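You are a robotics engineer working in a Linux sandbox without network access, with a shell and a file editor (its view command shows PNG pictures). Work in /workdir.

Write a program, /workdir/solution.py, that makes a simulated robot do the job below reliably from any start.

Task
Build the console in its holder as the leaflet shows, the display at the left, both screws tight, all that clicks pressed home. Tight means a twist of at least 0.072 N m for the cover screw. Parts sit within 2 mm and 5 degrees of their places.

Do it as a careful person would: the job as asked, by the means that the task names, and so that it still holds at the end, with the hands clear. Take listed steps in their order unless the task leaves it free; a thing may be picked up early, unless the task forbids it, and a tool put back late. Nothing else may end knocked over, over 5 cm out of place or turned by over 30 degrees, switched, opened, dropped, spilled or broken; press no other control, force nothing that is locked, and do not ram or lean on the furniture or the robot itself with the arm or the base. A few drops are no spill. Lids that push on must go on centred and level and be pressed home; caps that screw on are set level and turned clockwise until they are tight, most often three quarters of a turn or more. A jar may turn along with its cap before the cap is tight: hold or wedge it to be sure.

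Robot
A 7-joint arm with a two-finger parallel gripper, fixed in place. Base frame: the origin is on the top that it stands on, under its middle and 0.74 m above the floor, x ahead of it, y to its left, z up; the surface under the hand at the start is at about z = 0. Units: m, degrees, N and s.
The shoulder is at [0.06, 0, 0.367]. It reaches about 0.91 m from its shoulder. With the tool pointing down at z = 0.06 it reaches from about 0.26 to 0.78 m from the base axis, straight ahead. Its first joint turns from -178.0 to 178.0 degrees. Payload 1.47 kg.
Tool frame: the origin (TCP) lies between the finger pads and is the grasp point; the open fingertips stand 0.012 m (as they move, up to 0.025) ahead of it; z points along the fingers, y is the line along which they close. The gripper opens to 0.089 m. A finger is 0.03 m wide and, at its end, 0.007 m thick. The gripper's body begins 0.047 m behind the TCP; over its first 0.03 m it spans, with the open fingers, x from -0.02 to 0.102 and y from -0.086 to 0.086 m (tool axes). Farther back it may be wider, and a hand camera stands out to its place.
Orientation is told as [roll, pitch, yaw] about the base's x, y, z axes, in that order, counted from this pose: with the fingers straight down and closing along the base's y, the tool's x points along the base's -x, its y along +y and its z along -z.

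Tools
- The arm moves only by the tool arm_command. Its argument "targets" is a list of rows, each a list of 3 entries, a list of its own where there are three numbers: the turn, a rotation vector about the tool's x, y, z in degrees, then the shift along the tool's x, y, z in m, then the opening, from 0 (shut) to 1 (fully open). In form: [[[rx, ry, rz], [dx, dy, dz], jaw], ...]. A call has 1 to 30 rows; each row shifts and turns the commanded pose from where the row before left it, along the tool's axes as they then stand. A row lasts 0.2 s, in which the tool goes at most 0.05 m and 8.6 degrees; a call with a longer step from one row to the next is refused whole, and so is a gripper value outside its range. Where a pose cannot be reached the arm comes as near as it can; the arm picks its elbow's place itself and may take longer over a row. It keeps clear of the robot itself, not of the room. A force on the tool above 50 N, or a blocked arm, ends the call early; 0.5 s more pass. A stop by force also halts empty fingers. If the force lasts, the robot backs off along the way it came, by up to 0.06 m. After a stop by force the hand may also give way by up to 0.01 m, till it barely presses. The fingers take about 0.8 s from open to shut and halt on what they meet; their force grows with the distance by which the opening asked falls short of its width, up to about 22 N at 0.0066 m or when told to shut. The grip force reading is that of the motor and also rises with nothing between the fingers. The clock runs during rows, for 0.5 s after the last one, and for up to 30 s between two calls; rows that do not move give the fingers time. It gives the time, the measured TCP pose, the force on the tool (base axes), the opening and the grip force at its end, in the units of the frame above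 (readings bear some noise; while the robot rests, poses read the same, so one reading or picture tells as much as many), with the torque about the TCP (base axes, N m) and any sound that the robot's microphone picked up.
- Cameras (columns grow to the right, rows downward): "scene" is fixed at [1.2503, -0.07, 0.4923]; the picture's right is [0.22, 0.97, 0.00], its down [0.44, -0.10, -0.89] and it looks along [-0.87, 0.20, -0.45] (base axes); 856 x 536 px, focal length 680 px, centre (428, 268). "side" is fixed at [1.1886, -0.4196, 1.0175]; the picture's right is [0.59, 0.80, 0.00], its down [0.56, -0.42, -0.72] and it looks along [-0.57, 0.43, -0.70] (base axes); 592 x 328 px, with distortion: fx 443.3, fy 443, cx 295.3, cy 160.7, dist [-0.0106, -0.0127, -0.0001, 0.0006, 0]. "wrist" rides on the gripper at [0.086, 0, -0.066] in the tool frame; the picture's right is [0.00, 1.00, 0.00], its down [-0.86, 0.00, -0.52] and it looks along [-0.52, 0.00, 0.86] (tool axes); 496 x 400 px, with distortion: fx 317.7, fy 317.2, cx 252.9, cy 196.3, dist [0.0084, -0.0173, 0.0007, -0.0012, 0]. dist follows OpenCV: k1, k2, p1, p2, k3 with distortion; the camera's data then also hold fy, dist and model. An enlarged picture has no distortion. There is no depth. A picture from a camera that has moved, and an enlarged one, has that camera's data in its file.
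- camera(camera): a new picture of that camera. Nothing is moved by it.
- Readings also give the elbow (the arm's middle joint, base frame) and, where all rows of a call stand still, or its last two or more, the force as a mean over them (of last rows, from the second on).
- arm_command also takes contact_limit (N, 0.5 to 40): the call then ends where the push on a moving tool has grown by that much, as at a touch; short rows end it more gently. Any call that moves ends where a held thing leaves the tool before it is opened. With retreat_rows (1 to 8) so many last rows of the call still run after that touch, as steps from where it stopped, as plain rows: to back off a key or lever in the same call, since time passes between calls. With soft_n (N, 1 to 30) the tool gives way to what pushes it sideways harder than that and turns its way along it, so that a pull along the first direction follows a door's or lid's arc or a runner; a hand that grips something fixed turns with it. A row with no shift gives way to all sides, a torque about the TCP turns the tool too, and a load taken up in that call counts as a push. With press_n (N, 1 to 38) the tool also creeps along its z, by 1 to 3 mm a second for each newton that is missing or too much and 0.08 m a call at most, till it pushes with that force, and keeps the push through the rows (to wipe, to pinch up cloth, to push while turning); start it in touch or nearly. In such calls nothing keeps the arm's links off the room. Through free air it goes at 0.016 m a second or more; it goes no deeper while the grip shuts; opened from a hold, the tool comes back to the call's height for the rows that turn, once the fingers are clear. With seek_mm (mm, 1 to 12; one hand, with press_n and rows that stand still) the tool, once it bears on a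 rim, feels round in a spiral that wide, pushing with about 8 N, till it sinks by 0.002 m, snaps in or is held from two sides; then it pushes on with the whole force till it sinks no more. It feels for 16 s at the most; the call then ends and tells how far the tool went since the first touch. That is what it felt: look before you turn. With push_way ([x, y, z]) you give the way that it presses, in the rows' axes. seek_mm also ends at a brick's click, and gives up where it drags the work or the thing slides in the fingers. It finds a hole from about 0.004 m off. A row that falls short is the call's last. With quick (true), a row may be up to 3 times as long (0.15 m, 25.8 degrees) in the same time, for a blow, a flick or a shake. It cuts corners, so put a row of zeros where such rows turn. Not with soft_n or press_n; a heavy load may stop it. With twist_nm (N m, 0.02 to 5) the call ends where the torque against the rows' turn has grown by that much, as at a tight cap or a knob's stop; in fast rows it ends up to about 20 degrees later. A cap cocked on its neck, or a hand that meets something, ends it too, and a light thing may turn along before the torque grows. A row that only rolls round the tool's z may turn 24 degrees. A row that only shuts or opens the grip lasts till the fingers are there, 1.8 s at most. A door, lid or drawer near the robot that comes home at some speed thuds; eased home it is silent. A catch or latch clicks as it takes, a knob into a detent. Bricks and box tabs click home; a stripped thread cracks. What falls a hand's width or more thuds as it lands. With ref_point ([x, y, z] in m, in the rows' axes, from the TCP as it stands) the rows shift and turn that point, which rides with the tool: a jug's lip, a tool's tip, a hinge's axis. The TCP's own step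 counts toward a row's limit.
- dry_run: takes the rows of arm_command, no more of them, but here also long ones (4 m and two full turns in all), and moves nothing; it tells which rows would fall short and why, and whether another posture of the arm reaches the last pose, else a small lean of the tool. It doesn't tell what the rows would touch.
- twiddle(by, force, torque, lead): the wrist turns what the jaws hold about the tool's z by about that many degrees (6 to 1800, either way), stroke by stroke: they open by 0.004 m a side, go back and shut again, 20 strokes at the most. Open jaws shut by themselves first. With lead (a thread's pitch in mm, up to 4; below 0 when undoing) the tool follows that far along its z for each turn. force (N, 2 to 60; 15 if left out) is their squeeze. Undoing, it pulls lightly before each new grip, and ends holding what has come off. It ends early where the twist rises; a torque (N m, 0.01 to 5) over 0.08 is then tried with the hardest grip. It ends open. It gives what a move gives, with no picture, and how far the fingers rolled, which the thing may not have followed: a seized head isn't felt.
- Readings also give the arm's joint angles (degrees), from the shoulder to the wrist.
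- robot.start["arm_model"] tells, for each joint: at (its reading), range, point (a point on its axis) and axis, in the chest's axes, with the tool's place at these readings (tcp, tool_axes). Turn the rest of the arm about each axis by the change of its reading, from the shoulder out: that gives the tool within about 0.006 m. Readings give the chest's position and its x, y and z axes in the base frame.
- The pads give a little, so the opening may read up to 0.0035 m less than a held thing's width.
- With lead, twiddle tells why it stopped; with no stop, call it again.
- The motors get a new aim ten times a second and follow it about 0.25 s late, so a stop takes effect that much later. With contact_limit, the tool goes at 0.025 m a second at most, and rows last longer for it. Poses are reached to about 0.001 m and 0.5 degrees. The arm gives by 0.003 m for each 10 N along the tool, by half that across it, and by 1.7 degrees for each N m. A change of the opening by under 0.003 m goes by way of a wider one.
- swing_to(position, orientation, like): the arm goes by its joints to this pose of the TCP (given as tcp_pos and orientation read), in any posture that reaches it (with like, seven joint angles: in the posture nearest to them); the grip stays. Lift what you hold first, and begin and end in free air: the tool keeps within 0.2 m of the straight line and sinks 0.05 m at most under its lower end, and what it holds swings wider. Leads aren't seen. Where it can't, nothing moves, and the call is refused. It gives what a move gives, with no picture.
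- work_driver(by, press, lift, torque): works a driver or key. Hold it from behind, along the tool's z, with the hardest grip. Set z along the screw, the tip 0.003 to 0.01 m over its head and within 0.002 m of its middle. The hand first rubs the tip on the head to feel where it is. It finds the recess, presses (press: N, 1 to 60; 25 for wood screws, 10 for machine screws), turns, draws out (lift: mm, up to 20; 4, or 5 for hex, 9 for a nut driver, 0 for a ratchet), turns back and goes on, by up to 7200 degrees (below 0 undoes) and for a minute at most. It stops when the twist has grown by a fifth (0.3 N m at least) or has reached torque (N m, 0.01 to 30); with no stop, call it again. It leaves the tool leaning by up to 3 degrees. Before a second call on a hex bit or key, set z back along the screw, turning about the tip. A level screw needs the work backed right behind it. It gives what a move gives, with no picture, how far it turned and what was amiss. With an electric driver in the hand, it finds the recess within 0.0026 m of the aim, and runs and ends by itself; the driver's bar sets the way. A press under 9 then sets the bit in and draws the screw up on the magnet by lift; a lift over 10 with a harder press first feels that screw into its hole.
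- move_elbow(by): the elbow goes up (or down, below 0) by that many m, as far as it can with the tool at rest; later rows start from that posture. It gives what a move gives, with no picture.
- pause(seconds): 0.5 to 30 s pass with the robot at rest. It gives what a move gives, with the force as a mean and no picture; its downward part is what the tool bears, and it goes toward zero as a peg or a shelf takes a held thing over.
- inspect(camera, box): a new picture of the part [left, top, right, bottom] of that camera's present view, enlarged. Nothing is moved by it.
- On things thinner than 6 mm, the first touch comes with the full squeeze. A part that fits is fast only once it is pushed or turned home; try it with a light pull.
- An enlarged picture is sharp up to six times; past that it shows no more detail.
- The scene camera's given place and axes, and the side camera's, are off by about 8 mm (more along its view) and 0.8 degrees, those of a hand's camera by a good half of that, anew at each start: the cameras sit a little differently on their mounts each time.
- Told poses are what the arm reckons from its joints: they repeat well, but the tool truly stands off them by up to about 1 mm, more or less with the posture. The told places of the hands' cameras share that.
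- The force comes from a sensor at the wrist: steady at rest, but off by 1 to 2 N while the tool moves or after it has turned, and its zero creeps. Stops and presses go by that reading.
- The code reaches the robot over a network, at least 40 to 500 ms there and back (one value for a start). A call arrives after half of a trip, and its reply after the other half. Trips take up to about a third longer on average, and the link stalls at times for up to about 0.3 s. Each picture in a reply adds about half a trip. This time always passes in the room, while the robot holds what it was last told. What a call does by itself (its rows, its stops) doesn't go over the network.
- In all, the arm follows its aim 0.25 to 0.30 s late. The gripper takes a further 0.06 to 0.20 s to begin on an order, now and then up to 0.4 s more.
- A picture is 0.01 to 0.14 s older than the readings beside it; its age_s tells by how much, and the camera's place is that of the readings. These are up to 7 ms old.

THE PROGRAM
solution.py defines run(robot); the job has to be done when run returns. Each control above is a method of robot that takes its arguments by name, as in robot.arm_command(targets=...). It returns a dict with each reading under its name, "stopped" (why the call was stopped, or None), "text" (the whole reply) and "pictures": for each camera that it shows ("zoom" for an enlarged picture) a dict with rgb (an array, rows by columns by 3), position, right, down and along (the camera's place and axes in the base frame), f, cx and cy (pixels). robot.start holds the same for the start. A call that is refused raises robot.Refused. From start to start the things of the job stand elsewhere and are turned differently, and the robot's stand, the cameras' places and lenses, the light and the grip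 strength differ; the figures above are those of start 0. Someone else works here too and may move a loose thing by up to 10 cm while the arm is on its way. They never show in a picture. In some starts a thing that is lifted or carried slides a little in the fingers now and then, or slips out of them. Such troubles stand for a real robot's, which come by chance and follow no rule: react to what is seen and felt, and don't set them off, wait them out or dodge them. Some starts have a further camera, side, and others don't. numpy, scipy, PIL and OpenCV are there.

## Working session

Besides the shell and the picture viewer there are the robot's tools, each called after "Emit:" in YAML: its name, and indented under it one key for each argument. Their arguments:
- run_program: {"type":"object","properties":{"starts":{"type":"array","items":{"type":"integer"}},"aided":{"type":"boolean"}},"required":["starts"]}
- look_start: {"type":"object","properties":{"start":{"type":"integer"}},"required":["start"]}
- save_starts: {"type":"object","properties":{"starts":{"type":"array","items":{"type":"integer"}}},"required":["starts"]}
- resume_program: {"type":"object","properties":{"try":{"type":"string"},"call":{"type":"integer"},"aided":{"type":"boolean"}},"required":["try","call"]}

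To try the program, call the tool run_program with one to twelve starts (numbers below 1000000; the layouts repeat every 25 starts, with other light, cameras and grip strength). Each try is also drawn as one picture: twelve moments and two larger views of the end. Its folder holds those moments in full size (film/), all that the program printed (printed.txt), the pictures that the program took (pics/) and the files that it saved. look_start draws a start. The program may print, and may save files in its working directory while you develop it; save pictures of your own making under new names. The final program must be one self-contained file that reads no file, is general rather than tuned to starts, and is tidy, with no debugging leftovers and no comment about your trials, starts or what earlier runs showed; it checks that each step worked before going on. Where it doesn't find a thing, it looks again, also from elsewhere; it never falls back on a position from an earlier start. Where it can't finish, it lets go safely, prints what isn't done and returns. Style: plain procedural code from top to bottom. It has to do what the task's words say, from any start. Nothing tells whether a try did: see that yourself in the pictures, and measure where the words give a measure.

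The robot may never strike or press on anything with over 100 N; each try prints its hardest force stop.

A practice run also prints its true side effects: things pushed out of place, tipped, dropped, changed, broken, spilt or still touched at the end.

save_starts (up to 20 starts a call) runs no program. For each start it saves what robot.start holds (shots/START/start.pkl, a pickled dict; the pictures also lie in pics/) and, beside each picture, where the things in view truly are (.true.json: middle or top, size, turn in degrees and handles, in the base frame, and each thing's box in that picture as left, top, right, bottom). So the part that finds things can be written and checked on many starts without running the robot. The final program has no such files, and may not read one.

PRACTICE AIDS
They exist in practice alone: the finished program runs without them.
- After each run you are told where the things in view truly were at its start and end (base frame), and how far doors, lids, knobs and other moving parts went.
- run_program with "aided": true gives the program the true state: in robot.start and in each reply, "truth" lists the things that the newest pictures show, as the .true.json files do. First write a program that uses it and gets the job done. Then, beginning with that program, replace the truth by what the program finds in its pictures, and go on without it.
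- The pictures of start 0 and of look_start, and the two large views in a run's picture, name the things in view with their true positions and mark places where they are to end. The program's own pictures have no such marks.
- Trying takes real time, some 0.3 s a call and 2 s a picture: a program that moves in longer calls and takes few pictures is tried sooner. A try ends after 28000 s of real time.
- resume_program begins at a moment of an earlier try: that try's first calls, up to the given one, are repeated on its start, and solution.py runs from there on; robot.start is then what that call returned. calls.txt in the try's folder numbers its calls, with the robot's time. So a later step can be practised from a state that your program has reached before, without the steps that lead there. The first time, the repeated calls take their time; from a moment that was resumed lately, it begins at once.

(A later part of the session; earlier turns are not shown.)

```bash
cd /workdir && cat src/h_grip.py && cat src/c_parts.py
```

```text
# ---------------------------------------------------------------- taking things and setting them down

LEANS = (0, 15, -15, 24, -24, 32, -32, 40, 48, 56)
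FINGER_ROOM = 9.0
EASY = 1.6


def room_for(tool, points, things):
    """The gap that the hand keeps at this pose and on its last stretch there; below 0 if it does not fit."""
    if not in_reach(tool, 5) or not in_reach(tool @ shift(z=-STAND_OFF), 2):
        return -1.0
    near = [thing for thing in things[2:] if length(thing[1][:2, 3] - tool[:2, 3]) < 400 or thing[0] is WALL]
    stretch = [shift(z=lift) @ tool @ shift(z=-back) for lift in (0, LEAST_LIFT) for back in (0, 12, 28, STAND_OFF)]
    for poses in ([tool], stretch):
        gaps = gaps_to(things[:2] + near, points, poses)
        room = min(gaps[1] / 2 - 2, gaps[2:].min() - 1.5) if gaps[0] > 0.4 else -1.0
        if room < 0:
            break
    return room


def effort(rig, tool, points, things):
    """The strain on the arm as it comes down to this pose; infinite if it cannot, or has failed to before."""
    if any(length(to_six(inverse(tool) @ other)) < 12 for other in rig["dead ends"]):
        return np.inf
    finals = clear_postures(rig, tool)
    way = finals and way_up(tool @ shift(z=-STAND_OFF), points, things)
    trails = [follow(rig, angles, [tool] + way) for angles in finals] if way else []
    return min((max(map(strain, trail)) for trail in trails if trail), default=np.inf)


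def awkwardness(tool, room):
    return (roll_of(tool) / 140) ** 3 + tilt_of(tool @ DOWN) / 30 + 3 / (min(room, 10) + 1) + (not in_reach(tool, 15))


def workable(rig, name, options, limit=np.inf):
    """Of these (part's pose, grip, width, handicap), those that the hand can take, the easiest first."""
    things, rated = obstacles(rig, name), []
    hands = {width: hand_points(width + FINGER_ROOM) for width in {option[2] for option in options}}
    for pose, grip, width, handicap in options:
        room = room_for(pose @ grip, hands[width], things)
        if room > 0:
            rated.append((handicap + awkwardness(pose @ grip, room), pose, grip, width))
    for _, pose, grip, width in sorted(rated, key=lambda entry: entry[0]):
        if effort(rig, pose @ grip, hands[width], things) < limit:
            yield pose, grip, width


def ways_to_take(name, pose, grips):
    """These grips on a part, from each side from which it is the same."""
    return [(pose @ turn(z=spin), *grip) for grip in grips for spin in range(0, 360, PARTS[name]["period"] or 15)]


def moving_grips(name, pose):
    """All grips that serve to move a part, upright or leaning."""
    options, own = [], [(bulk(name), np.eye(4))]
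    for rank, (place, hand_turn, width, height) in enumerate(PARTS[name]["grips"]):
        for yaw in range(0, 360, 15) if hand_turn is None else (hand_turn, hand_turn + 180):
            grips = [grip_pose(place, yaw, width, height, lean) for lean in LEANS]
            options += [(pose, grip, width, 0.4 * rank) for grip in grips if gaps_to(own, HAND_BODY, [grip])[0] > 2]
    return options


def grip_pose(place, yaw, width, height, lean=0.0, low=True):
    """The tool's pose in a part's frame. A leaning hand takes the part with the low or the high corners of its fingers."""
    inset = min(12.0, (1.2 + width / 12) / max(np.tan(np.radians(abs(lean))), 1e-6)) if low else 3.0
    side = 1 if (lean >= 0) == low else -1
    corner = upright(place, 0, height + 3, yaw) @ DOWN @ shift(-side * inset)
    return corner @ turn(y=lean) @ shift(side * 12, 0, 3 - tip_reach(width))


def free_spots(rig, name, near):
    """Places on the table with nothing close by, within easy reach; the handiest first."""
    things, spots = obstacles(rig, name)[1:], []
    for bearing in range(-90, 97, 6):
        for distance in range(290, 651, 45):
            spot = upright(*SHOULDER[:2], 0, bearing) @ shift(distance)
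            if cv2.pointPolygonTest(rig["table"], tuple(spot[:2, 3]), True) > 45:
                room, from_wall = (gaps_to(some, [(0, 0, 3)], [spot]).min() for some in (things, [rig["fixtures"]["wall"]]))
                cost = 0.3 * length((spot - near)[:2, 3]) + abs(distance - 470) - 3 * min(room, 90) - min(from_wall, 300)
                spots += [(cost, spot)] * int(room > 36)
    return [spot for _, spot in sorted(spots, key=lambda entry: entry[0])]


def resting_places(rig, name, grips):
    """Poses on the table in which a part lies free and can be taken with one of the wanted grips."""
    pose, things, size = rig["poses"][name], obstacles(rig, name)[1:], PARTS[name]["size"]
    for spot in free_spots(rig, name, pose)[:30]:
        for yaw in (0, 30, -30, 60, -60, 90, -90, 135, -135, 180):
            goal = spot @ turn(z=yaw_of(pose) - bearing_of(pose) + yaw)
            on_table = all(cv2.pointPolygonTest(rig["table"], tuple(point[:2]), True) > 25 for point in corners(size, goal))
            if on_table and gaps_to(things, part_points(name), [goal]).min() > 18:
                if next(workable(rig, name, ways_to_take(name, goal, grips), EASY), None):
                    yield goal


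def plan_move(rig, name, goals):
    """A grip on the part where it lies, and the first of the goals at which that grip can set it down; or None."""
    grips = list(islice(workable(rig, name, moving_grips(name, rig["poses"][name])), 10))
    for goal in goals if grips else ():
        for pose, grip, width in grips:
            if next(workable(rig, name, [(goal, grip, width, 0)]), None):
                return (pose, grip, width), goal
    return None


def forget(rig, name):
    rig["last seen"][plain_name(name)] = rig["poses"].pop(name)


def close_view(rig, name, pose, margin):
    view = look(rig, corners(PARTS[name]["size"], pose, margin))
    view["hiders"] += shapes_near(rig, name, pose)
    return view


def asides(rig, tool):
    """Poses near this one from which the camera sees the same spot from another side."""
    points, things, seeds = hand_points(rig["width"]), obstacles(rig), postures(rig, tool)[:1]
    poses = [tool @ shift(x, 0, -25) for x in (-60, 50)]
    return [pose for pose in poses if in_reach(pose, 8) and any(posture(rig, pose, seed) is not None for seed in seeds)
            and gaps_to(things, points, between(tool, [pose], 20)).min() > 8]


def apart(name, first, second):
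    """How far a part's corners are, at the most, from one of these poses to the other."""
    return length(corners(PARTS[name]["size"], first) - corners(PARTS[name]["size"], second)).max()


def close_fit(name, pose, views):
    """Fits a part to close views: where it is expected, or else where the last view shows it better."""
    shape, size, period = (PARTS[name][key] for key in ("shape", "size", "period"))
    askew = 3 if tilt_of(pose) > 0.5 else 0.01
    spread = 3, 3, 1 + askew, askew, askew, 3 if period else 0.01
    matched = match(name, either_way(name, pose), views[-1], (12, 12), 90 if size[0] < 30 else 6)[0]
    expected, elsewhere = refine(shape, pose, views, spread, reach=2.0), refine(shape, matched, views, spread, reach=1.2)
    found, share = elsewhere if elsewhere[1] > expected[1] + 0.03 * (apart(name, elsewhere[0], pose) > 7) else expected
    singly = [refine(shape, found, [view], spread)[1] for view in views]
    return found, np.clip(share, min(singly) - 0.1, singly[-1] + 0.08)


def leaning_fit(name, pose, views):
    """Fits a part to close views with one of its sides raised, as if it leant on something."""
    long, wide = np.maximum(PARTS[name]["size"][:2], 24)
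    guesses = [upright(*pose[:2, 3], abs(lift) / 2, yaw_of(pose)) @ turn(*np.degrees(slope))
               for lift in (-10, -4, 4, 10) for slope in ((lift / wide, 0), (0, lift / long))]
    return max((close_fit(name, guess, views) for guess in guesses), key=lambda fit: fit[1])


def standing_form(rig, form, pose, views):
    """The form of a part that stands at this pose. A round one that has been lost from sight may be on its head."""
    name = form.removeprefix("upturned ")
    if name not in RINGS or name not in rig["last seen"]:
        return form
    radius, kind = RINGS[name]
    ringed, blank = ("upturned " + name, name) if kind == "hole" else (name, "upturned " + name)
    shape, ring = PARTS[ringed]["shape"], circle(0, 0, PARTS[name]["size"][2] - 0.3, radius)
    pose = search(shape, [pose], views, (2, 2, 3), pose, grain=0.3)[0]
    pose = refine(shape, pose, views, (1, 1, 1, 0.01, 0.01, 0.01))[0]
    shares = [refine(ring, pose, [view], (0.2, 0.2, 0.2, 0.01, 0.01, 0.01), reach=0.5)[1] for view in views]
    return ringed if np.mean(shares) > 0.8 else blank


def approach(rig, name, pose, grip):
    """Brings the hand before a part and measures it from two sides. Gives its pose, or None if it is not as expected."""
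    before = pose @ grip @ shift(z=-STAND_OFF)
    if not any(travel(rig, tool, pose @ grip) for tool in asides(rig, before) + [before]):
        rig["dead ends"].append(pose @ grip)
        return None
    views = [close_view(rig, name, pose, 14)]
    found, share = close_fit(name, pose, views)
    if share > FITS - 0.1 and apart(name, found, pose) < 7:
        move(rig, [before, found @ grip @ shift(z=-30)])
        views.append(close_view(rig, name, found, 4))
        found, share = close_fit(name, found, views)
        form = standing_form(rig, name, found, views)
        if form != name and share > FITS - 0.05:
            rig["poses"][form] = rig["poses"].pop(name)
            return None
        if share > FITS + 0.05 and apart(name, found, pose) < 9:
            return found
    if share <= FITS + 0.05 and plain_name(name) in rig["last seen"]:
        found, share = leaning_fit(name, pose, views)
        share = (share - 0.1 / len(views) ** 2) * rests_on_things(rig, name, found)
    rig["poses"][name] = found if share > FITS + 0.05 else pose
    if share <= FITS + 0.05:
        rig["misses"].append((PARTS[name]["size"], pose))
        forget(rig, name)
    return None


def take(rig, name, pose, grip, width):
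    """Picks a part up; tells whether the hand holds it."""
    rise(rig)
    set_fingers(rig, width + FINGER_ROOM)
    found = approach(rig, name, pose, grip)
    if found is None:
        return False
    rig["poses"][name] = shift(z=pose[2, 3] - found[2, 3]) @ found
    goal = shift(z=np.clip(found[2, 3] - pose[2, 3], -0.5, 1)) @ rig["poses"][name] @ grip
    move(rig, [goal @ shift(z=-27)], settle=0)
    touch(rig, goal)
    if length((rig["tool"] - goal)[:3, 3]) < 3:
        set_fingers(rig, 0)
        if -(7 if name == "driver" and width > 10 else 3) < rig["width"] - width < 2.5:
            swivel = 1 if PARTS[name]["period"] else 0.01
            view = close_view(rig, name, found, 3)
            found = refine(PARTS[name]["shape"], found, [view], (1, 1, 0.01, 0.1, 0.1, swivel))[0]
            rig.update(holding=name, held=inverse(rig["tool"]) @ found, grip_width=rig["width"])
            rig["homes"].setdefault(name, upright(*found[:2, 3], 0, yaw_of(found)))
            return True
        set_fingers(rig, width + FINGER_ROOM)
    move(rig, [goal @ shift(z=-STAND_OFF)], step=15.0)
    forget(rig, name)
    return False


def still_held(rig):
    """Whether the fingers still have the part; if not, it has to be looked for."""
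    if rig["holding"] and rig["width"] < rig["grip_width"] - 3:
        print(f"The {rig['holding']} slipped out of the hand.")
        rig["poses"][rig["holding"]] = rig["tool"] @ rig["held"]
        forget(rig, rig["holding"])
        rig["holding"] = None
    return rig["holding"] is not None


def check_grip(rig, view):
    """Measures how the part now sits between the fingers, in case it has slid."""
    shape, tool = PARTS[rig["holding"]]["shape"], rig["tool"]
    pads = tool @ shift(z=tip_reach(rig["width"]) - 5)
    pose, share = refine(shape, tool @ rig["held"], [view], (0.2, 0.5, 0.2, 0.3, 0.4, 0.5), pads)
    if share < 0.8:
        tilts = np.arange(-16, 17) * min(1.5, 100 / PARTS[rig["holding"]]["size"][0])
        slid = search(shape, [pads @ turn(y=tilt) @ inverse(pads) @ pose for tilt in tilts], [view], (9, 0, 7), pads)[0]
        slid, better = refine(shape, slid, [view], (2, 0.5, 2, 0.3, 3, 0.5), pads)
        pose = slid if better > max(FITS, share + 0.12) else pose
    rig["held"] = inverse(tool) @ pose


def release(rig, pose, room=FINGER_ROOM):
    """Opens the fingers and draws them back from the part, which now has this pose."""
    rig["poses"][rig["holding"]] = pose
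    rig["holding"], away = None, rig["aim"] @ shift(z=-STAND_OFF)
    set_fingers(rig, rig["width"] + room)
    if move(rig, [away], step=15.0, settle=1):
        swing(rig, away)


def lower(rig, goal):
    """Lowers what the hand holds in small steps till the table bears it."""
    move(rig, [shift(z=3) @ goal], step=5.0)
    tare = force(rig)[2]
    for height in np.arange(1.8, -3, -0.6):
        if move(rig, [shift(z=height) @ goal], settle=1) or force(rig)[2] > tare + 0.6:
            break


def relocate(rig, name, grips):
    """Moves a part to where it can be taken with one of the grips. If the hand has no room, it moves a neighbour away."""
    loose = [other for other in rig["poses"] if other not in rig["built"] and other != name and PARTS[other]["grips"]]
    gaps = gaps_to([(bulk(other), rig["poses"][other]) for other in loose], part_points(name), [rig["poses"][name]])
    for mover in [name] + [other for gap, other in sorted(zip(gaps, loose)) if gap < 50]:
        wanted = grips if mover == name else [option[1:] for option in moving_grips(mover, None)[:1]]
        plan = plan_move(rig, mover, resting_places(rig, mover, wanted))
        if plan:
            if take(rig, mover, *plan[0]):
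                set_down(rig, plan[1])
            return
    raise RuntimeError(f"the hand has no room to move the {name}")


def carry(rig, goal):
    """Takes the held part to a pose; tells whether it is still held."""
    for _ in range(3):
        arrived = travel(rig, goal @ inverse(rig["held"]))
        if not still_held(rig) or arrived:
            return still_held(rig)
    raise RuntimeError(f"the arm found no way to carry the {rig['holding']}")


def set_down(rig, goal):
    if not carry(rig, shift(z=18) @ goal):
        return False
    check_grip(rig, close_view(rig, rig["holding"], rig["tool"] @ rig["held"], 8))
    lower(rig, goal @ inverse(rig["held"]))
    release(rig, goal)
    return True


# ---------------------------------------------------------------- the parts and the hand

def frame_walls(low, high, long, wide, thick):
    items = []
    for side in (-1, 1):
        items += solid_box(side * (long - thick) / 2, 0, low, high, thick, wide)
        items += solid_box(0, side * (wide - thick) / 2, low, high, long, thick)
    return items


def holder_shape():
    items = rectangle(0, 0, 0, 270.9, 52.9) + rectangle(0, 0, 3.7, 270.9, 52.9) + rectangle(0, 0, 5.8, 274.9, 56.9)
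    items += rectangle(0, 0, 0, 280.9, 62.9) + rectangle(0, 0, 5.8, 280.9, 62.9)
    return items + frame_walls(0, 3.7, 280.9, 62.9, 5) + frame_walls(0, 5.8, 280.9, 62.9, 3)


def shell_shape():
    items = rectangle(0, 0, 0, 270, 52) + rectangle(0, 0, 11.7, 270, 52) + rectangle(0, 0, 13.2, 264, 46)
    items += solid_box(0, 0, 0, 3, 270, 52) + frame_walls(0, 11.7, 270, 52, 3) + frame_walls(0, 13.2, 267, 49, 1.5)
    for x in (-124, 124):
        items += block(x, 0, 3, 25.5, 12, 24, 1) + circle(x, 0, 25.5, 3.1, 20)
    for x in (-108, -28, -11, 82):
        items += rectangle(x, 0, 6, 7.8, 38, 1) + post(x, 13, 6, 11, 2) + circle(x, 13, 13, 1.1, 12)
    return items + circle(102, 0, 8, 8.6, 48) + circle(102, 0, 8, 7.35, 48)


def board_shape(long, *holes):
    items = rectangle(0, 0, 1.6, long, 40) + rectangle(0, 0, 0, long, 40) + solid_box(0, 0, 0, 1.6, long, 40)
    return items + sum((circle(x, 13, 1.6, 2.55, 20) for x in holes), [])


def key_board_shape():
    items = board_shape(104, -47, 46) + block(32, 0, 1.6, 13, 13.9, 13.9) + post(32, 0, 13, 31.7, 3, 12)
    for x in (-36, -15, 6):
        items += block(x, 0, 1.6, 7.9, 11.8, 11.8) + post(x, 0, 7.9, 12.5, 2.55, 5) + circle(x, 0, 7.9, 2.55, 16)
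    return items + circle(32, 0, 33.2, 1.8, 12)


def cover_shape():
    items = block(0, 0, 0, 20, 276.6, 58.6) + rectangle(-68, 0, 20, 66, 27.8) + circle(68, 0, 20, 4.5, 24)
    for x in (0, 21, 42):
        items += circle(x, 0, 20, 7.85)
    items += circle(-124, 0, 20, 3.1, 24) + circle(124, 0, 20, 3.1, 24) + solid_round(101, 0, 20, 25, 11.95)
    return items + circle(101, 0, 20, 11.95, 48) + circle(101, 0, 25, 11.95, 48) + circle(101, 0, 25, 10.25, 48)


def turned_shape(radius, shoulder, *rings):
    """A round part: a cylinder up to its shoulder, and further rings as (radius, height)."""
    items = post(0, 0, 0, shoulder, radius, 12) + circle(0, 0, 0, radius, 40) + circle(0, 0, shoulder, radius, 40)
    return items + sum((circle(0, 0, z, r, int(8 + 3 * r)) + solid_round(0, 0, 0, z, r) for r, z in rings), [])


def screw_shape():
    items = post(0, 0, 0.5, 13.3, 2.5, 12) + circle(0, 0, 0.5, 2.5, 20) + post(0, 0, 13.3, 16.5, 4.5, 3)
    return items + sum((circle(0, 0, z, r) for r, z in ((4.5, 13.3), (4.5, 16.5), (3.64, 17.5), (2.86, 17.5))), [])


def window_shape():
    return block(0, 0, 3.2, 9.9, 71.4, 33.6) + rectangle(0, 0, 0, 64.4, 26.6)


def leaflet_shape():
    """The leaflet's edges and ruling; its frame lies in the middle of its foot."""
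    items = rectangle(0, 151, 0, 420, 302, 6)
    for y in (9, 94, 179, 264):
        items += line((-200, y, 0), (200, y, 0), 14)
    for x, low in ((-100, 9), (0, 94), (100, 94)):
        items += line((x, low, 0), (x, 264, 0), 14)
    return placed(items, shift(z=2) @ turn(x=60))


def driver_shape():
    """The screwdriver, standing on its tip."""
    items = post(0, 0, 5, 16, 3, 10) + post(0, 0, 16, 103.3, 3, 24) + circle(0, 0, 16, 3, 16)
    for low, high, radius in ((109, 114, 13.2), (120, 127, 12.3), (148, 164, 15.9), (164, 196, 16.1)):
        items += post(0, 0, low, high, radius, (high - low) * 2 // 3)
    items += solid_round(0, 0, 104, 205, 11) + circle(0, 0, 103.3, 3, 12)
    return items + circle(0, 0, 127.9, 12.3, 48) + circle(0, 0, 189.5, 16.1, 48)


def tip_reach(opening):
    """How far the fingertips stand ahead of the TCP; the fingers swing on arcs."""
    return np.sqrt(55 ** 2 - (opening / 2 - 9) ** 2) - 29.2


def finger_solids(opening):
    tip, items = tip_reach(opening), []
    for side in (-1, 1):
        items += solid_box(0, side * (opening / 2 + 3.5), tip - 45, tip, 33, 7.6)
        items += solid_box(0, side * (opening / 2 + 10), tip - 45, tip - 10, 19, 7)
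        items += solid_box(0, side * (opening / 2 + 26), -60, tip - 37, 46, 48)
    return items


def open_fingers_shape():
    items = []
    for side in (-1, 1):
        items += line((16, side * 51.19, 8), (16, side * 51.19, 0), 0.7)
        items += line((15.3, side * 47.2, 11.75), (15.3, side * 50.4, 11.75), 0.3)
        items += line((11, side * 44.45, 12.5), (-11, side * 44.45, 12.5), 1)
        items += line((-14.93, side * 44.45, 7), (-14.93, side * 44.45, -15), 1)
        items += line((9, side * 57.39, -1), (9, side * 57.39, -18), 1)
    return items


STAND = (solid_box(-16, 43, 68, 100, 308, 346) + solid_round(0, 0, 0, 68, 113) + solid_round(60, 0, 100, 112, 64)
         + solid_round(60, 0, 100, 300, 50) + solid_round(60, 0, 280, 460, 95) + solid_round(-110, 160, 100, 1200, 45))
HOLDER = holder_shape()
HOLDER_FLOOR = 8.0
HOLDER_BULK = solid_box(0, 0, -HOLDER_FLOOR, 2, 308, 83) + solid_box(0, 0, 0, 6, 281, 63)
LEAFLET = leaflet_shape()
LEAFLET_BULK = (placed(solid_box(0, 151, -40, 2, 420, 306), turn(x=60)) + solid_box(0, 97, 0, 6, 420, 194)
                + solid_box(0, 165, 0, 200, 420, 60))
WALL = [("solid", np.array([[0.0, -1.0, 0.0]]), np.array([-195.0]))]
DRIVER_TIP = shift(101, 0, 3.4) @ turn(y=-85.8)


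def part(shape, size, colour, period, seat, *grips):
    """size: the box round it. period: the turn after which it is the same again (0: it is round).

    seat: its place in the shell. A grip: its place along x, the turn of the hand (None: any), its width,
    and the height of the fingertips. The first grip is the one to fit it with; the others serve to move it.
    """
    return dict(shape=shape, size=size, colour=colour, period=period, seat=seat, grips=grips)


def button(colour, x):
    shape = turned_shape(7, 17.6, (6.2, 19.8), (4, 20.7)) + circle(0, 0, 0, 2.8, 20)
    return part(shape, (14, 14, 21), colour, 0, (x, 0, 15), (0, None, 14, 8), (0, None, 14, 13))


def toppled(name, radius, lean=90.0, lift=0.0):
    """A part as it lies on its side. The rim of its foot, of this radius, is at the low end of x and so far off the table."""
    wide, _, high = PARTS[name]["size"]
    lying = shift(-high / 2, 0, lift) @ turn(y=lean) @ shift(-radius) @ turn(z=90)
    return part(placed(PARTS[name]["shape"], lying), (high, wide, wide), PARTS[name]["colour"], 360, None,
                (0, 0, wide, 2), (0, 90, high - 0.5, 2))


def upturned(name):
    """A round part as it stands on its head."""
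    upside_down = shift(z=PARTS[name]["size"][2] - 0.3) @ turn(x=180)
    return dict(PARTS[name], shape=placed(PARTS[name]["shape"], upside_down), seat=None)


def plain_name(form):
    return form.removeprefix("toppled ").removeprefix("upturned ")


PARTS = {
    "cover": part(cover_shape(), (277, 59, 25), "grey", 360, (0, 0, 9), *[(x, 0, 58.6, 6) for x in (0, -35, 35, -70, 70)]),
    "shell": part(shell_shape(), (270, 52, 26), "grey", 360, (0, 0, 0), (0, 0, 52, 7),
                  *[(x, 0, 52, 2) for x in (0, -35, 35, -70, 70)], (0, 0, 52, 8.2)),
    "driver": part(placed(driver_shape(), DRIVER_TIP), (214, 33, 32), "handle", 360, None,
                   (-52, 0, 32, 8), (22, 0, 6, 2), (40, 0, 6, 2), (20, 0, 6, 5)),
    "screw block": part(block(0, 0, 0, 14, 60, 24), (60, 24, 14), "blue", 180, None),
    "display board": part(board_shape(90, -40, 40) + block(0, 0, 1.6, 16.6, 59.8, 23.8), (90, 40, 17), "green", 360,
                          (-68, 0, 6), (0, 0, 24, 8), (0, 90, 60, 6), (0, 0, 24, 10.5)),
    "key board": part(key_board_shape(), (104, 40, 33), "green", 360, (36, 0, 6),
                      (-4.5, 0, 12, 3), (32, None, 6, 17), (-25.5, 0, 12, 3), (-40, 0, 12, 3)),
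    "safety tag": part(turned_shape(9, 7.4) + block(0, 0, 7.4, 23, 18.2, 5.8), (19, 19, 23), "red", 180,
                       (101, 0, 29.5), (0, 0, 6, 10), (0, 90, 18, 10), (0, None, 18, 1.5)),
    "red button": button("red", 42),
    "yellow button": button("yellow", 21),
    "green button": button("green", 0),
    "knob": part(turned_shape(11.7, 14.8, (11.2, 15.6)) + circle(0, 0, 0, 3.3, 20), (24, 24, 16), "grey", 0,
                 (68, 0, 29.5), (0, None, 23.5, 6)),
    "beeper": part(turned_shape(6.5, 15.1, (1.2, 15.8)), (13, 13, 16), "dark", 0, (102, 0, 3),
                   (0, None, 13, 9), (0, None, 13, 12)),
    "left screw": part(screw_shape(), (9, 9, 18), "busy", 0, (-124, 0, 19.8), (0, None, 9, 13)),
    "right screw": part(screw_shape(), (9, 9, 18), "busy", 0, (124, 0, 19.8), (0, None, 9, 13)),
    "window": part(window_shape(), (72, 34, 10), "hazy", 180, (-68, 0, 25.5), (0, 0, 34, 4.2), (0, 90, 71.5, 3)),
}
THINGS = list(PARTS)
SCREWS = ["left screw", "right screw"]
PARTS.update({"toppled " + name: toppled(name, *manner) for name, *manner in (
    ("green button", 7), ("yellow button", 7), ("red button", 7), ("beeper", 6.5), ("knob", 11.7),
    ("left screw", 2.5, 81), ("right screw", 2.5, 81), ("safety tag", 9, 111, 2.7))})
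# The ring that tells which way up a round part is: its radius, and whether it is a hole in the foot or a dot on the top.
RINGS = {"green button": (2.8, "hole"), "yellow button": (2.8, "hole"), "red button": (2.8, "hole"),
         "knob": (3.3, "hole"), "beeper": (1.2, "dot")}
PARTS.update({"upturned " + name: upturned(name) for name in RINGS})
ROUGH_SHAPES = [PARTS[name]["shape"] for name in PARTS
                if name.endswith(("knob", "tag", "driver", "toppled left screw", "toppled right screw"))]
```

```bash
cd /workdir && export OMP_NUM_THREADS=1 OPENBLAS_NUM_THREADS=1 && cat dev/d3.py | head -80; (nohup python dev/d3.py 0 1 2 3 4 5 6 7 8 9 10 11 12 13 14 15 16 17 18 19 20 21 22 23 24 > /tmp/mock.txt 2>&1 &) 
```

```text
"""kinematic smoke test of the whole job: d3.py LAYOUTS"""
import sys; BB=sys.argv[1:]; sys.argv=['x']
exec(open('/workdir/dev/d2.py').read())
import os, traceback
class Refused(Exception): pass
class Fake:
    Refused=Refused
    def __init__(s,st): s.start=st; s.q=np.array(st['joint angles']); s.m={'model':st['arm_model']}; r={}; note(r,st); s.T=r['tool']; s.w=88.9; s.obj=0; s.t=0; s.turned=0
    def rep(s,stop=None):
        if stop: OUT.append('STOP '+'/'.join(STACK[-3:]))
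        return {'tcp_pos':s.T[:3,3]/1000,'orientation':Rotation.from_matrix((s.T@DOWN)[:3,:3]).as_euler('xyz',degrees=True),'width':s.w/1000,'stopped':stop,'joint angles':s.q.round(1).tolist(),'force':[0,0,0],'wrist_torque':[0,0,max(0,s.turned-2200)*.006],'text':'','time':s.t}
    def arm_command(s,targets,**k):
        assert 1<=len(targets)<=30,len(targets)
        for r,d,j in targets:
            if length(d)>.05 or length(r)>(24 if length(r[:2])<.3 else 8.6): raise Refused(f'long row {r} {d}')
            T=s.T@shift(*1000*np.array(d))@turn(*r); q=posture(s.m,T,s.q); s.t+=.2
            if q is None: return s.rep('falls short')
            s.T,s.q,s.w=T,q,max(j*88.9,s.obj)
            if 'stroke' in STACK and (r[2]>0 or r[2]>-2): s.turned+=r[2]
            if s.w>s.obj+1: s.obj=0
        return s.rep()
    def swing_to(s,position,orientation,like):
        T=shift(*1000*np.array(position)); T[:3,:3]=Rotation.from_euler('xyz',orientation,degrees=True).as_matrix(); T=T@DOWN; q=posture(s.m,T,like)
        if q is None: q=np.array(like)
        s.T,s.q=T,q; s.t+=2; return s.rep()
def look(rig,points=None): return {'hiders':[],'pose':rig['tool']@rig['mount']}
def refine(shape,pose,*a,**k): return pose,.9
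def search(shape,poses,*a,**k): return poses[len(poses)//2],.9
def match(name,guess,*a,**k): return guess[0],.9
def measure_driver(rig):
    t=driver_tip(rig)
    if 'driver_in_line' in STACK: OUT.append(round(float(gaps_to(obstacles(rig,'driver')[1:],[t+(t-rig['mount'][:3,3])/4],[rig['tool']]).min())))
    return True
def push(rig,goal,w): move(rig,[shift(z=5)@goal]); rig["snapped"]=True; return goal[2,3]+5
def locate(rig,name):
    if not known_form(rig,name):
        L=rig['last seen'][name]; rig['poses'][name]=upright(*L[:2,3],0,yaw_of(L))
        if tilt_of(L)<70: OUT.append('lost '+name)
    return known_form(rig,name)
def topple(rig,rng):
    for n in THINGS:
        if 'toppled '+n in PARTS and rig['poses'][n][2,3]<3:
            rig['last seen'][n]=rig['poses'].pop(n); rig['poses']['toppled '+n]=rig['last seen'][n]@turn(z=rng.uniform(0,360))
_take=take
def take(rig,name,pose,grip,width):
    def sf(rig,o): F.obj=width if o==0 else 0; _sf(rig,o)
    global set_fingers; _sf=set_fingers; set_fingers=sf
    try: return _take(rig,name,pose,grip,width)
    finally: set_fingers=_sf
_stroke=stroke
def stroke(rig,n,s): _stroke(rig,n,s); return .2*(F.turned>2190)
_tighten=tighten
def tighten(rig,name): F.turned=0; return _tighten(rig,name)
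def real_world(s):
    import glob
    for f in sorted(glob.glob('/workdir/runs/0*_start*/rigs.pkl'))[::-1]:
        if int(f.split('start')[1].split('/')[0])%25!=s: continue
        R=pickle.load(open(f,'rb')); ks=[k for k in R if k>0]
        if not ks: continue
        _,a,r,_=pickle.loads(R[min(ks)])
        if a==('shell',) and len(r['poses'])==len(THINGS):
            r['fixtures']={k:({'wall':WALL,'holder':HOLDER_BULK,'leaflet':LEAFLET_BULK}[k],v[1]) for k,v in r['fixtures'].items()}
            return {k:r[k] for k in('holder','poses','table','fixtures')}
    raise RuntimeError('no survey')
def survey(rig):
    w=real_world(S%25); rig.update(w); P=rig['poses']; H=rig['holder']; rng=np.random.default_rng(S)
    if 'TOPPLE' in os.environ: topple(rig,rng)
    travel(rig,vantage(bearing_of(H),*OVERVIEWS[0][1:]))
_h=open('/workdir/dev/h1.py').read()
_h=_h[:_h.index('def keep(')]+_h[_h.index('def traced('):_h.index('_spot=')]+_h[_h.index('_travel='):_h.index('class Spy')]
exec(_h)
for S in map(int,BB):
    OUT=[]; TRACE.clear(); RIGS.clear(); F=Fake(pickle.load(open(f'/workdir/shots/{S%25}/start.pkl','rb'))); _p=print; print=lambda *a:OUT.append(a[0][:70])
    try: run(F)
    except Exception: traceback.print_exc()
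    print=_p; print(S,'%.0f'%F.t,sum('!' in l for l in TRACE),OUT[:3],OUT[-1:] if len(OUT)>3 else '',flush=True)
    os.makedirs(f'/workdir/runs/fake_{S}',exist_ok=True); open(f'/workdir/runs/fake_{S}/trace.txt','w').write('\n'.join(TRACE)); pickle.dump(RIGS,open(f'/workdir/runs/fake_{S}/rigs.pkl','wb'))
```

```bash
cd /workdir && cat src/d_fit.py | sed -n 60,217p
```

```text
    """Points on the edges that the view can show, and the edges' directions, in the shape's frame."""
    eye = apply(inverse(pose), view["pose"][:3, 3])
    points, ways = [], []
    for kind, first, second in shape:
        if kind == "edge":
            points.append(first)
            ways.append(second)
        elif kind == "post":
            across = np.cross(second, eye - first[0, :3])
            cos = first[:, 3:] / max(length(across), 1e-6)
            for side in (-1, 1) if cos.max() < 0.66 else ():
                points.append(first[:, :3] + cos * (cos * np.cross(across, second) + side * np.sqrt(1 - cos ** 2) * across))
                ways.append(np.tile(second, (len(first), 1)))
    points, ways = np.concatenate(points), np.concatenate(ways)
    keep = inside(view, pixels(view, apply(pose, points)), 4)
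    keep &= np.abs(np.sum(ways * (eye - points), 1)) < 0.985 * length(eye - points)
    points, ways = points[keep], ways[keep]
    keep = ~hidden(apply(pose, points), view["pose"][:3, 3], [(shape, pose), *view["hiders"], *others])
    return points[keep], ways[keep]


def outlines(shape, pose, views, others, most=10000):
    """Each view that shows enough of the shape, with so many points of its outline at the most, and their directions."""
    seen = []
    for view in views:
        points, ways = outline(shape, pose, view, others)
        thinned = np.linspace(0, len(points) - 1, min(len(points), most)).round().astype(int)
        seen += [(view, points[thinned], ways[thinned])] * (len(points) >= 8)
    return seen


def drawn(view, pose, points, ways):
    """The pixels of edge points, and the edges' normals in the picture."""
    uv = pixels(view, apply(pose, points))
    along = pixels(view, apply(pose, points + 0.1 * ways)) - uv
    return uv, along[:, ::-1] * [1, -1] / (length(along)[:, None] + 1e-12)


def nearest_edges(view, uv, normals, reach):
    """How far along each normal the likeliest edge lies (pixels), and how clear it is (0 to 1)."""
    steps = np.arange(-np.ceil(reach) - 2, np.ceil(reach) + 2.1, 0.5)
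    sideways = (normals[:, ::-1] * [1, -1])[:, None, None] * np.array([-2.0, -1.0, 0.0, 1.0, 2.0])[:, None]
    profile = sample(view["light"], uv[:, None, None] + normals[:, None, None] * steps[:, None, None] + sideways).mean(2)
    slope = length(profile[:, 4:] + profile[:, 3:-1] - profile[:, 1:-3] - profile[:, :-4]) / 3
    before, middle, after, steps = slope[:, :-2], slope[:, 1:-1], slope[:, 2:], steps[3:-3]
    contrast = middle / (profile[:, 3:-3].mean(2) + 40)
    clear = contrast ** 2 / (contrast ** 2 + 0.025 ** 2)
    merit = (middle >= before) * (middle > after) * clear * contrast ** 0.3 * np.exp(-(steps / reach) ** 2)
    best = np.arange(len(uv)), merit.argmax(1)
    bend = np.minimum(before[best] - 2 * middle[best] + after[best], -1e-9)
    found = merit[best] > 0
    return (steps[best[1]] + 0.25 * (before[best] - after[best]) / bend) * found, clear[best] * found


def gap_rates(view, pose, points, normals, frame):
    """How far the points move along their normals as the shape shifts along, and turns about, the frame's axes."""
    local = apply(inverse(frame) @ pose, points)
    uv = pixels(view, apply(frame, local))
    moved = [pixels(view, apply(frame @ from_six(0.01 * unit), local)) for unit in np.eye(6)]
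    return np.sum((moved - uv) * normals, -1).T / 0.01


def scale_at(view, point):
    """Pixels to the millimetre at a point."""
    return view["f"][0] / max(1.0, (point - view["pose"][:3, 3]) @ view["pose"][:3, 2])


def edge_gaps(view, pose, points, ways, reach, slack=0.14):
    """For edge points: their normals in the picture, the gaps to the nearest edges, weights, and which are met."""
    uv, normals = drawn(view, pose, points, ways)
    scale = scale_at(view, apply(pose, points.mean(0)))
    width = max(1.6, 1.15 * slack * scale, reach * scale)
    gaps, clear = nearest_edges(view, uv, normals, width)
    weights = clear * np.maximum(0, 1 - (gaps / (1.1 * width)) ** 2) ** 2 / (0.8 + 0.06 * scale) ** 2
    return normals, gaps, weights, (np.abs(gaps) < max(0.9, slack * scale)) * np.minimum(1, 1.6 * clear)


def refine(shape, pose, views, spread, frame=None, reach=0.8, others=(), expected=None):
    """Draws a shape onto the nearest edges of the views.

    spread tells how far it may be from the expected pose along and about the frame's axes.
    Returns the pose and the share of its outline that lies on edges.
    """
    frame = pose if frame is None else frame
    stiffness = 1 / np.maximum(np.array(spread, float), 1e-4) ** 2
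    expected = pose if expected is None else expected
    share, seen, slack = 0.0, [], 0.32 if any(shape is rough for rough in ROUGH_SHAPES) else 0.14
    for index, narrowing in enumerate((1, 1, 0.7, 0.5, 0.35, 0.25, 0.2, 0.2)):
        if index in (0, 3):
            seen = outlines(shape, pose, views, others)
            if not seen:
                return pose, 0.0
        matrix = np.diag(stiffness)
        pull = -stiffness * to_six(inverse(frame) @ pose @ inverse(expected) @ frame)
        hits = []
        for view, points, ways in seen:
            normals, gaps, weights, met = edge_gaps(view, pose, points, ways, reach * narrowing, slack)
            rates = gap_rates(view, pose, points, normals, frame)
            matrix += rates.T @ (rates * weights[:, None])
            pull += rates.T @ (gaps * weights)
            hits.append(met)
        pose = frame @ from_six(np.linalg.solve(matrix, pull)) @ inverse(frame) @ pose
        share = np.concatenate(hits).mean()
    return from_six(to_six(pose)), share


def edge_maps(view, shrink):
    """How clear an edge is (0 to 255) at each pixel of the shrunk picture, for each of twelve directions."""
    if ("maps", shrink) not in view:
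        tone = np.log(view["light"] + 40)
        tone = cv2.resize(tone, None, fx=1 / shrink, fy=1 / shrink, interpolation=cv2.INTER_AREA)
        tone = cv2.GaussianBlur(tone, (0, 0), 0.6)
        tone -= 0.8 * cv2.GaussianBlur(tone, (0, 0), 3.0)
        du, dv = cv2.Sobel(tone, -1, 1, 0, scale=0.125), cv2.Sobel(tone, -1, 0, 1, scale=0.125)
        uu, uv, vv = (du * du).sum(2), (du * dv).sum(2), (dv * dv).sum(2)
        floor = 0.02 ** 2 + 0.5 * cv2.GaussianBlur(uu + vv, (0, 0), 2.0)
        maps = []
        for angle in np.arange(12) * np.pi / 12:
            cos, sin = float(np.cos(angle)), float(np.sin(angle))
            power = uu * cos * cos + 2 * uv * cos * sin + vv * sin * sin
            clear = cv2.GaussianBlur(power / (power + floor) * (power / (uu + vv + 1e-9)) ** 4, (0, 0), 0.7)
            maps.append(np.pad(255 * clear + 0.5, 1).astype(np.uint8))
        view["maps", shrink] = np.array(maps)
    return view["maps", shrink]


def edge_merits(view, pose, points, ways, shifts, shrink):
    """For each of the shifts, the summed clearness of the edges that the shifted points lie on."""
    maps, normals = edge_maps(view, shrink), drawn(view, pose, points, ways)[1]
    index = np.round(np.arctan2(normals[:, 1:], normals[:, :1]) * 12 / np.pi).astype(np.int32) % 12
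    local = apply(inverse(view["pose"]) @ pose, points).T.astype(np.float32)[:, :, None]
    moves = (shifts @ view["pose"][:3, :3]).T.astype(np.float32)
    nearness = 1 / (local[2] + moves[2])
    for axis, limit in ((1, maps.shape[1]), (0, maps.shape[2])):
        place = (local[axis] + moves[axis]) * nearness * float(view["f"][axis] / shrink)
        place += float((view["centre"][axis] + 0.5) / shrink + 1)
        index = index * limit + place.clip(0, limit - 1).astype(np.int32)
    return maps.take(index).sum(0, np.uint16) / 255


def search(shape, poses, views, spans, frame=np.eye(4), others=(), grain=0.5):
    """Tries each pose at every shift within the spans along the frame's axes; gives the best and its merit."""
    best, outlined = (poses[0], 0.0), None
    for pose in poses:
        if outlined is None or np.abs(pose - outlined)[:3, :3].max() > 0.15:
            outlined, seen = pose, outlines(shape, pose, views, others, 200)
        if seen:
            scale = scale_at(seen[0][0], apply(pose, seen[0][1].mean(0)))
            shrink = int(np.clip(round(grain * scale), 1, 12))
            grid = np.meshgrid(*[np.arange(-count, count + 1) for count in np.int32(np.array(spans) * scale / shrink)])
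            shifts = np.stack(grid, -1).reshape(-1, 3) @ frame[:3, :3].T * shrink / scale
            merit = sum(edge_merits(view, pose, points, ways, shifts, shrink) for view, points, ways in seen)
            merit /= sum(len(points) + 10 for _, points, _ in seen)
            if merit.max() > best[1]:
                best = shift(*shifts[merit.argmax()]) @ pose, float(merit.max())
    return best
```

```bash
cd /workdir && cat src/i_build.py src/k_run.py
```

```text
# ---------------------------------------------------------------- fitting the parts

# For each part: what it goes onto, from how high, the push in newtons, whether it clicks, and
# how far along the console the hand keeps from its middle to stay clear of its neighbours.
FITTING = {
    "shell": ("holder", 22, 12, False, 0),
    "display board": ("shell", 24, 12, False, 0),
    "key board": ("shell", 24, 12, False, 0),
    "beeper": ("shell", 28, 10, True, -4),
    "green button": ("key board", 26, 13, True, 0),
    "yellow button": ("key board", 26, 13, True, 0),
    "red button": ("key board", 26, 13, True, 0),
    "cover": ("shell", 40, 12, False, 0),
    "left screw": ("cover", 22, 4, False, 0),
    "right screw": ("cover", 22, 4, False, 9),
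    "window": ("cover", 22, 12, True, 0),
    "knob": ("cover", 22, 12, True, 0),
    "safety tag": ("cover", 22, 12, True, 0),
}
NUDGES = [(0, 0), (0, 0), (0.7, 0), (-0.7, 0), (0, 0.6), (0, -0.6)]


def base_of(rig, name):
    """What a part goes onto. Once the cover is screwed to the shell, the two go into the holder as one."""
    return "holder" if name == "cover" and any(rig["strokes"].values()) else FITTING[name][0]


def seat_of(rig, name):
    base = base_of(rig, name)
    if base == "holder":
        return rig["holder"] @ shift(*PARTS[name]["seat"])
    return rig["poses"][base] @ shift(*np.subtract(PARTS[name]["seat"], PARTS[base]["seat"]))


def fitting_grips(rig, name):
    """The grips with which a part can be put in its seat, each with its width and handicap.

    They are upright, but for those on a screw: that needs no push, and would not stand safely if it were set down.
    """
    place, _, width, height = PARTS[name]["grips"][0]
    seat, grips = seat_of(rig, name), []
    for yaw in (0, 180):
        grip = grip_pose(place + FITTING[name][4], yaw, width, height)
        if roll_of(seat @ grip) < 165 and gaps_to([(STAND, np.eye(4))], HAND_BODY, [seat @ grip])[0] > 15:
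            grips.append((grip, width, (roll_of(seat @ grip) / 140) ** 3))
    manners = [(height - 0.5, lean) for lean in LEANS[1:]] + [(height + 1.8, -17, False)]
    for manner in manners if name in SCREWS else ():
        options = [(shift(z=1.5) @ seat, grip_pose(0, yaw, width, *manner), width, 0) for yaw in range(0, 360, 15)]
        grips += [(grip, width, 0.3) for _, grip, _ in islice(workable(rig, name, options), 1)]
    return grips


def built_shapes(rig, *skipped):
    parts = [(PARTS[name]["shape"], rig["poses"][name]) for name in rig["built"] if name not in skipped]
    return [(HOLDER, rig["holder"])] + parts


def measure_built(rig, name, view, near, hiders=()):
    """Measures the holder or a fitted part anew, as the hand camera sees it from here."""
    places, shape = (rig, HOLDER) if name == "holder" else (rig["poses"], PARTS[name]["shape"])
    others = built_shapes(rig, name)[name == "holder":] + list(hiders)
    pose, share = refine(shape, places[name], [view], (0.7, 0.7, 0.01, 0.01, 0.01, 0.05), near, 1.0, others)
    if 0 < share < 0.8:
        moved = search(shape, [places[name]], [view], (3, 3, 0), near, others, grain=0.3)[0]
        moved, better = refine(shape, moved, [view], (0.7, 0.7, 0.01, 0.01, 0.01, 0.05), near, 0.7, others)
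        pose, share = (moved, better) if better > share + 0.08 else (pose, share)
    if share > FITS:
        places[name] = pose


def offer(rig, name, nudge):
    """Lines the held part up over its seat and pushes it in. Gives how far it then stands proud."""
    height, wanted = FITTING[name][1:3]
    size, seat = PARTS[name]["size"], seat_of(rig, name)
    view = look(rig, np.r_[corners(size, seat, 12), corners(size, shift(z=height) @ seat, 3)])
    check_grip(rig, view)
    measure_built(rig, base_of(rig, name), view, seat, [(PARTS[name]["shape"], rig["tool"] @ rig["held"])])
    goal = seat_of(rig, name) @ shift(*nudge) @ inverse(rig["held"])
    move(rig, [shift(z=height - 4) @ goal], settle=1)
    return push(rig, shift(z=-5) @ goal, wanted) - goal[2, 3]


def press_home(rig, name):
    """Presses on a part's top with the shut fingers; tells whether it is home."""
    top = seat_of(rig, name) @ shift(z=PARTS[name]["size"][2] + tip_reach(0))
    goal = min((top @ turn(z=yaw) @ DOWN for yaw in (90, -90)), key=roll_of)
    set_fingers(rig, 0)
    if not travel(rig, shift(z=12) @ goal):
        return False
    reached = push(rig, shift(z=-5) @ goal, 22)
    move(rig, [shift(z=STAND_OFF) @ goal], step=15.0)
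    return rig["snapped"] or abs(reached - goal[2, 3]) < 1.0


def sits_level(rig, name, views, least):
    """Measures a part in these views; tells whether so much of its outline shows it level in its seat."""
    seat, (shape, size, period) = seat_of(rig, name), (PARTS[name][key] for key in ("shape", "size", "period"))
    swivel, top = 1 if period else 0.01, shift(z=size[2])
    play, proud = (2.6, 4.5) if FITTING[name][3] or name in SCREWS else (2.0, 1.8)
    guesses = [search(shape, [shift(z=lift) @ seat], views, (2.5, 2.5, 0.7), seat, grain=0.3)[0]
               for lift in (-0.7, 0.7, 2, 3.5)]
    pose, share = max((refine(shape, guess, views, (1, 1, 2, 0.01, 0.01, swivel)) for guess in guesses + [seat]),
                      key=lambda fit: fit[1])
    askew, better = refine(shape, pose, views, (1, 1, 2, 3, 3, swivel), pose @ top, 2.0)
    if better > share + 0.08:
        pose, share = askew, better
    rig["poses"][name], offset = pose, ((pose - seat) @ top)[:3, 3]
    level = np.ptp(corners(size, pose)[::2, 2]) < 2.2
    return share > least and level and length(offset[:2]) < play and -2.5 < offset[2] < proud


def looks_seated(rig, name, least):
    """Looks at the part under the hand from two sides; tells whether it is in its seat."""
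    views = [close_view(rig, name, seat_of(rig, name), 8)]
    for aside in asides(rig, rig["aim"])[:1]:
        move(rig, [aside])
        views.append(close_view(rig, name, seat_of(rig, name), 8))
    return sits_level(rig, name, views, least) and standing_form(rig, name, rig["poses"][name], views) == name


def put_in(rig, name):
    """Puts the held part in its seat; tells whether it sits there."""
    _, height, _, clicks, _ = FITTING[name]
    if not carry(rig, shift(z=height) @ seat_of(rig, name)):
        return False
    for nudge in NUDGES:
        proud = offer(rig, name, nudge)
        if rig["snapped"] or proud < (2.5 if clicks or name in SCREWS else 1.0):
            release(rig, shift(z=0 if clicks else proud) @ seat_of(rig, name), 5)
            return rig["snapped"] or (press_home(rig, name) if clicks else looks_seated(rig, name, FITS - 0.1))
        above = shift(z=height) @ seat_of(rig, name) @ inverse(rig["held"])
        move(rig, [above], step=8.0)
        if not still_held(rig):
            return False
        swing(rig, above)
    put_aside(rig)
    return False


def put_aside(rig):
    """Sets the held part down on a free spot of the table."""
    name, pose = rig["holding"], rig["tool"] @ rig["held"]
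    goals = [spot @ turn(z=yaw_of(pose) - bearing_of(pose)) for spot in free_spots(rig, name, pose)]
    goals = [goal for goal in goals if gaps_to(obstacles(rig, name)[1:], part_points(name), [goal]).min() > 10]
    options = [(goal, inverse(rig["held"]), rig["width"], 0.1 * rank) for rank, goal in enumerate(goals[:20])]
    set_down(rig, next(workable(rig, name, options), [rig["poses"][name]])[0])


def try_to_take(rig, name, grips):
    """Takes a part with one of the wanted grips; tells whether it did.

    If the part lies too far or too close for them, it is only moved to a free spot.
    """
    options = ways_to_take(name, rig["poses"][name], grips)
    option = next(workable(rig, name, options, EASY if grips[0][0] is FROM_BEHIND else np.inf), None)
    if option is None:
        relocate(rig, name, grips)
    return option is not None and take(rig, name, *option)


def stand_up(rig, name):
    """Takes a toppled part with its foot sticking out, and sets it down on the foot's rim so that it rocks upright.

    A part that stands on its head is laid on its side in the same way.
    """
    long, wide, _ = PARTS[name]["size"]
    grip = upright(2 - long / 2, 0, 4.9, 180) @ DOWN @ turn(y=-8) @ shift(16, 0, -tip_reach(wide))
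    options = [(spot @ turn(z=yaw) @ turn(y=-74) @ shift(long / 2), grip, wide, 0.02 * rank)
               for rank, spot in enumerate(free_spots(rig, name, rig["poses"][name])[:40]) for yaw in (80, -80, 55, -55, 0)]
    for goal, _, _ in islice(workable(rig, name, options, EASY + 0.6), 1):
        if try_to_take(rig, name, [(grip, wide, 0)]) and set_down(rig, goal):
            forget(rig, name)


def fetch(rig, name, grips):
    """Gets a part into the hand with one of the wanted grips, wherever and however it lies."""
    for _ in range(14):
        form = locate(rig, name)
        if form != name:
            stand_up(rig, form)
        elif try_to_take(rig, name, grips):
            return
    raise RuntimeError(f"the {name} could not be picked up")


def lies_in_seat(rig, name):
    """Takes the empty hand over a part's seat, and tells whether the part lies in it."""
    above = [seat_of(rig, name) @ upright(0, 0, PARTS[name]["size"][2] + 65, yaw) @ DOWN for yaw in (0, 180)]
    rise(rig)
    set_fingers(rig, 60)
    return travel(rig, min(above, key=roll_of)) and looks_seated(rig, name, FITS + 0.1)


def fell_into_seat(rig, name):
    """Tells whether a part that left the hand over its seat lies in it, and presses it home if it clicks."""
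    seat, known = seat_of(rig, name), name in rig["poses"]
    if length((rig["poses" if known else "last seen"][name] - seat)[:2, 3]) > 15:
        return False
    rig["poses"].setdefault(name, seat)
    if lies_in_seat(rig, name) and (not FITTING[name][3] or press_home(rig, name)):
        return True
    forget(rig, name)
    return False


def fit_part(rig, name):
    for _ in range(5):
        fetch(rig, name, fitting_grips(rig, name))
        if put_in(rig, name) or fell_into_seat(rig, name):
            rig["built"].append(name)
            return
    raise RuntimeError(f"the {name} would not go into its seat")


# ---------------------------------------------------------------- the job

STEPS = ["shell", "display board", "key board", "beeper", "green button", "yellow button", "red button", "cover",
         "left screw", "right screw", "tightening the screws", "window", "knob", "safety tag"]


def new_rig(robot):
    rig = {"robot": robot, "model": robot.start["arm_model"], "wrist": make_view(robot.start["pictures"]["wrist"]),
           "opening": WIDE_OPEN, "holding": None, "held": None, "finger sights": [], "table": np.zeros((0, 2)),
           "fixtures": {}, "poses": {}, "homes": {}, "last seen": {}, "misses": [], "dead ends": [], "built": [],
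           "strokes": dict.fromkeys(SCREWS, 0), "snapped": False}
    note(rig, robot.start)
    rig.update(aim=rig["tool"], mount=inverse(rig["tool"]) @ rig["wrist"]["told"])
    return rig


def stand_clear(rig):
    """Sets down what the hand still holds, and lifts the hand away."""
    if still_held(rig):
        if rig["holding"] == "driver" and driver_tip(rig)[2] > 150:
            lay_driver_down(rig, rig["tool"])
        else:
            put_aside(rig)
    rise(rig)


def run(robot):
    rig, steps = new_rig(robot), list(STEPS)
    troubles = RuntimeError, LookupError, ValueError, cv2.error, robot.Refused
    try:
        survey(rig)
        while steps:
            if steps[0] in PARTS:
                fit_part(rig, steps[0])
            else:
                tighten_screws(rig)
            steps.pop(0)
        print("The console is built.")
    except troubles as trouble:
        print(f"Stopped because {trouble}. Not done: {', '.join(steps)}.")
    try:
        stand_clear(rig)
    except troubles as trouble:
        print(f"The hand could not stand clear: {trouble}.")
```

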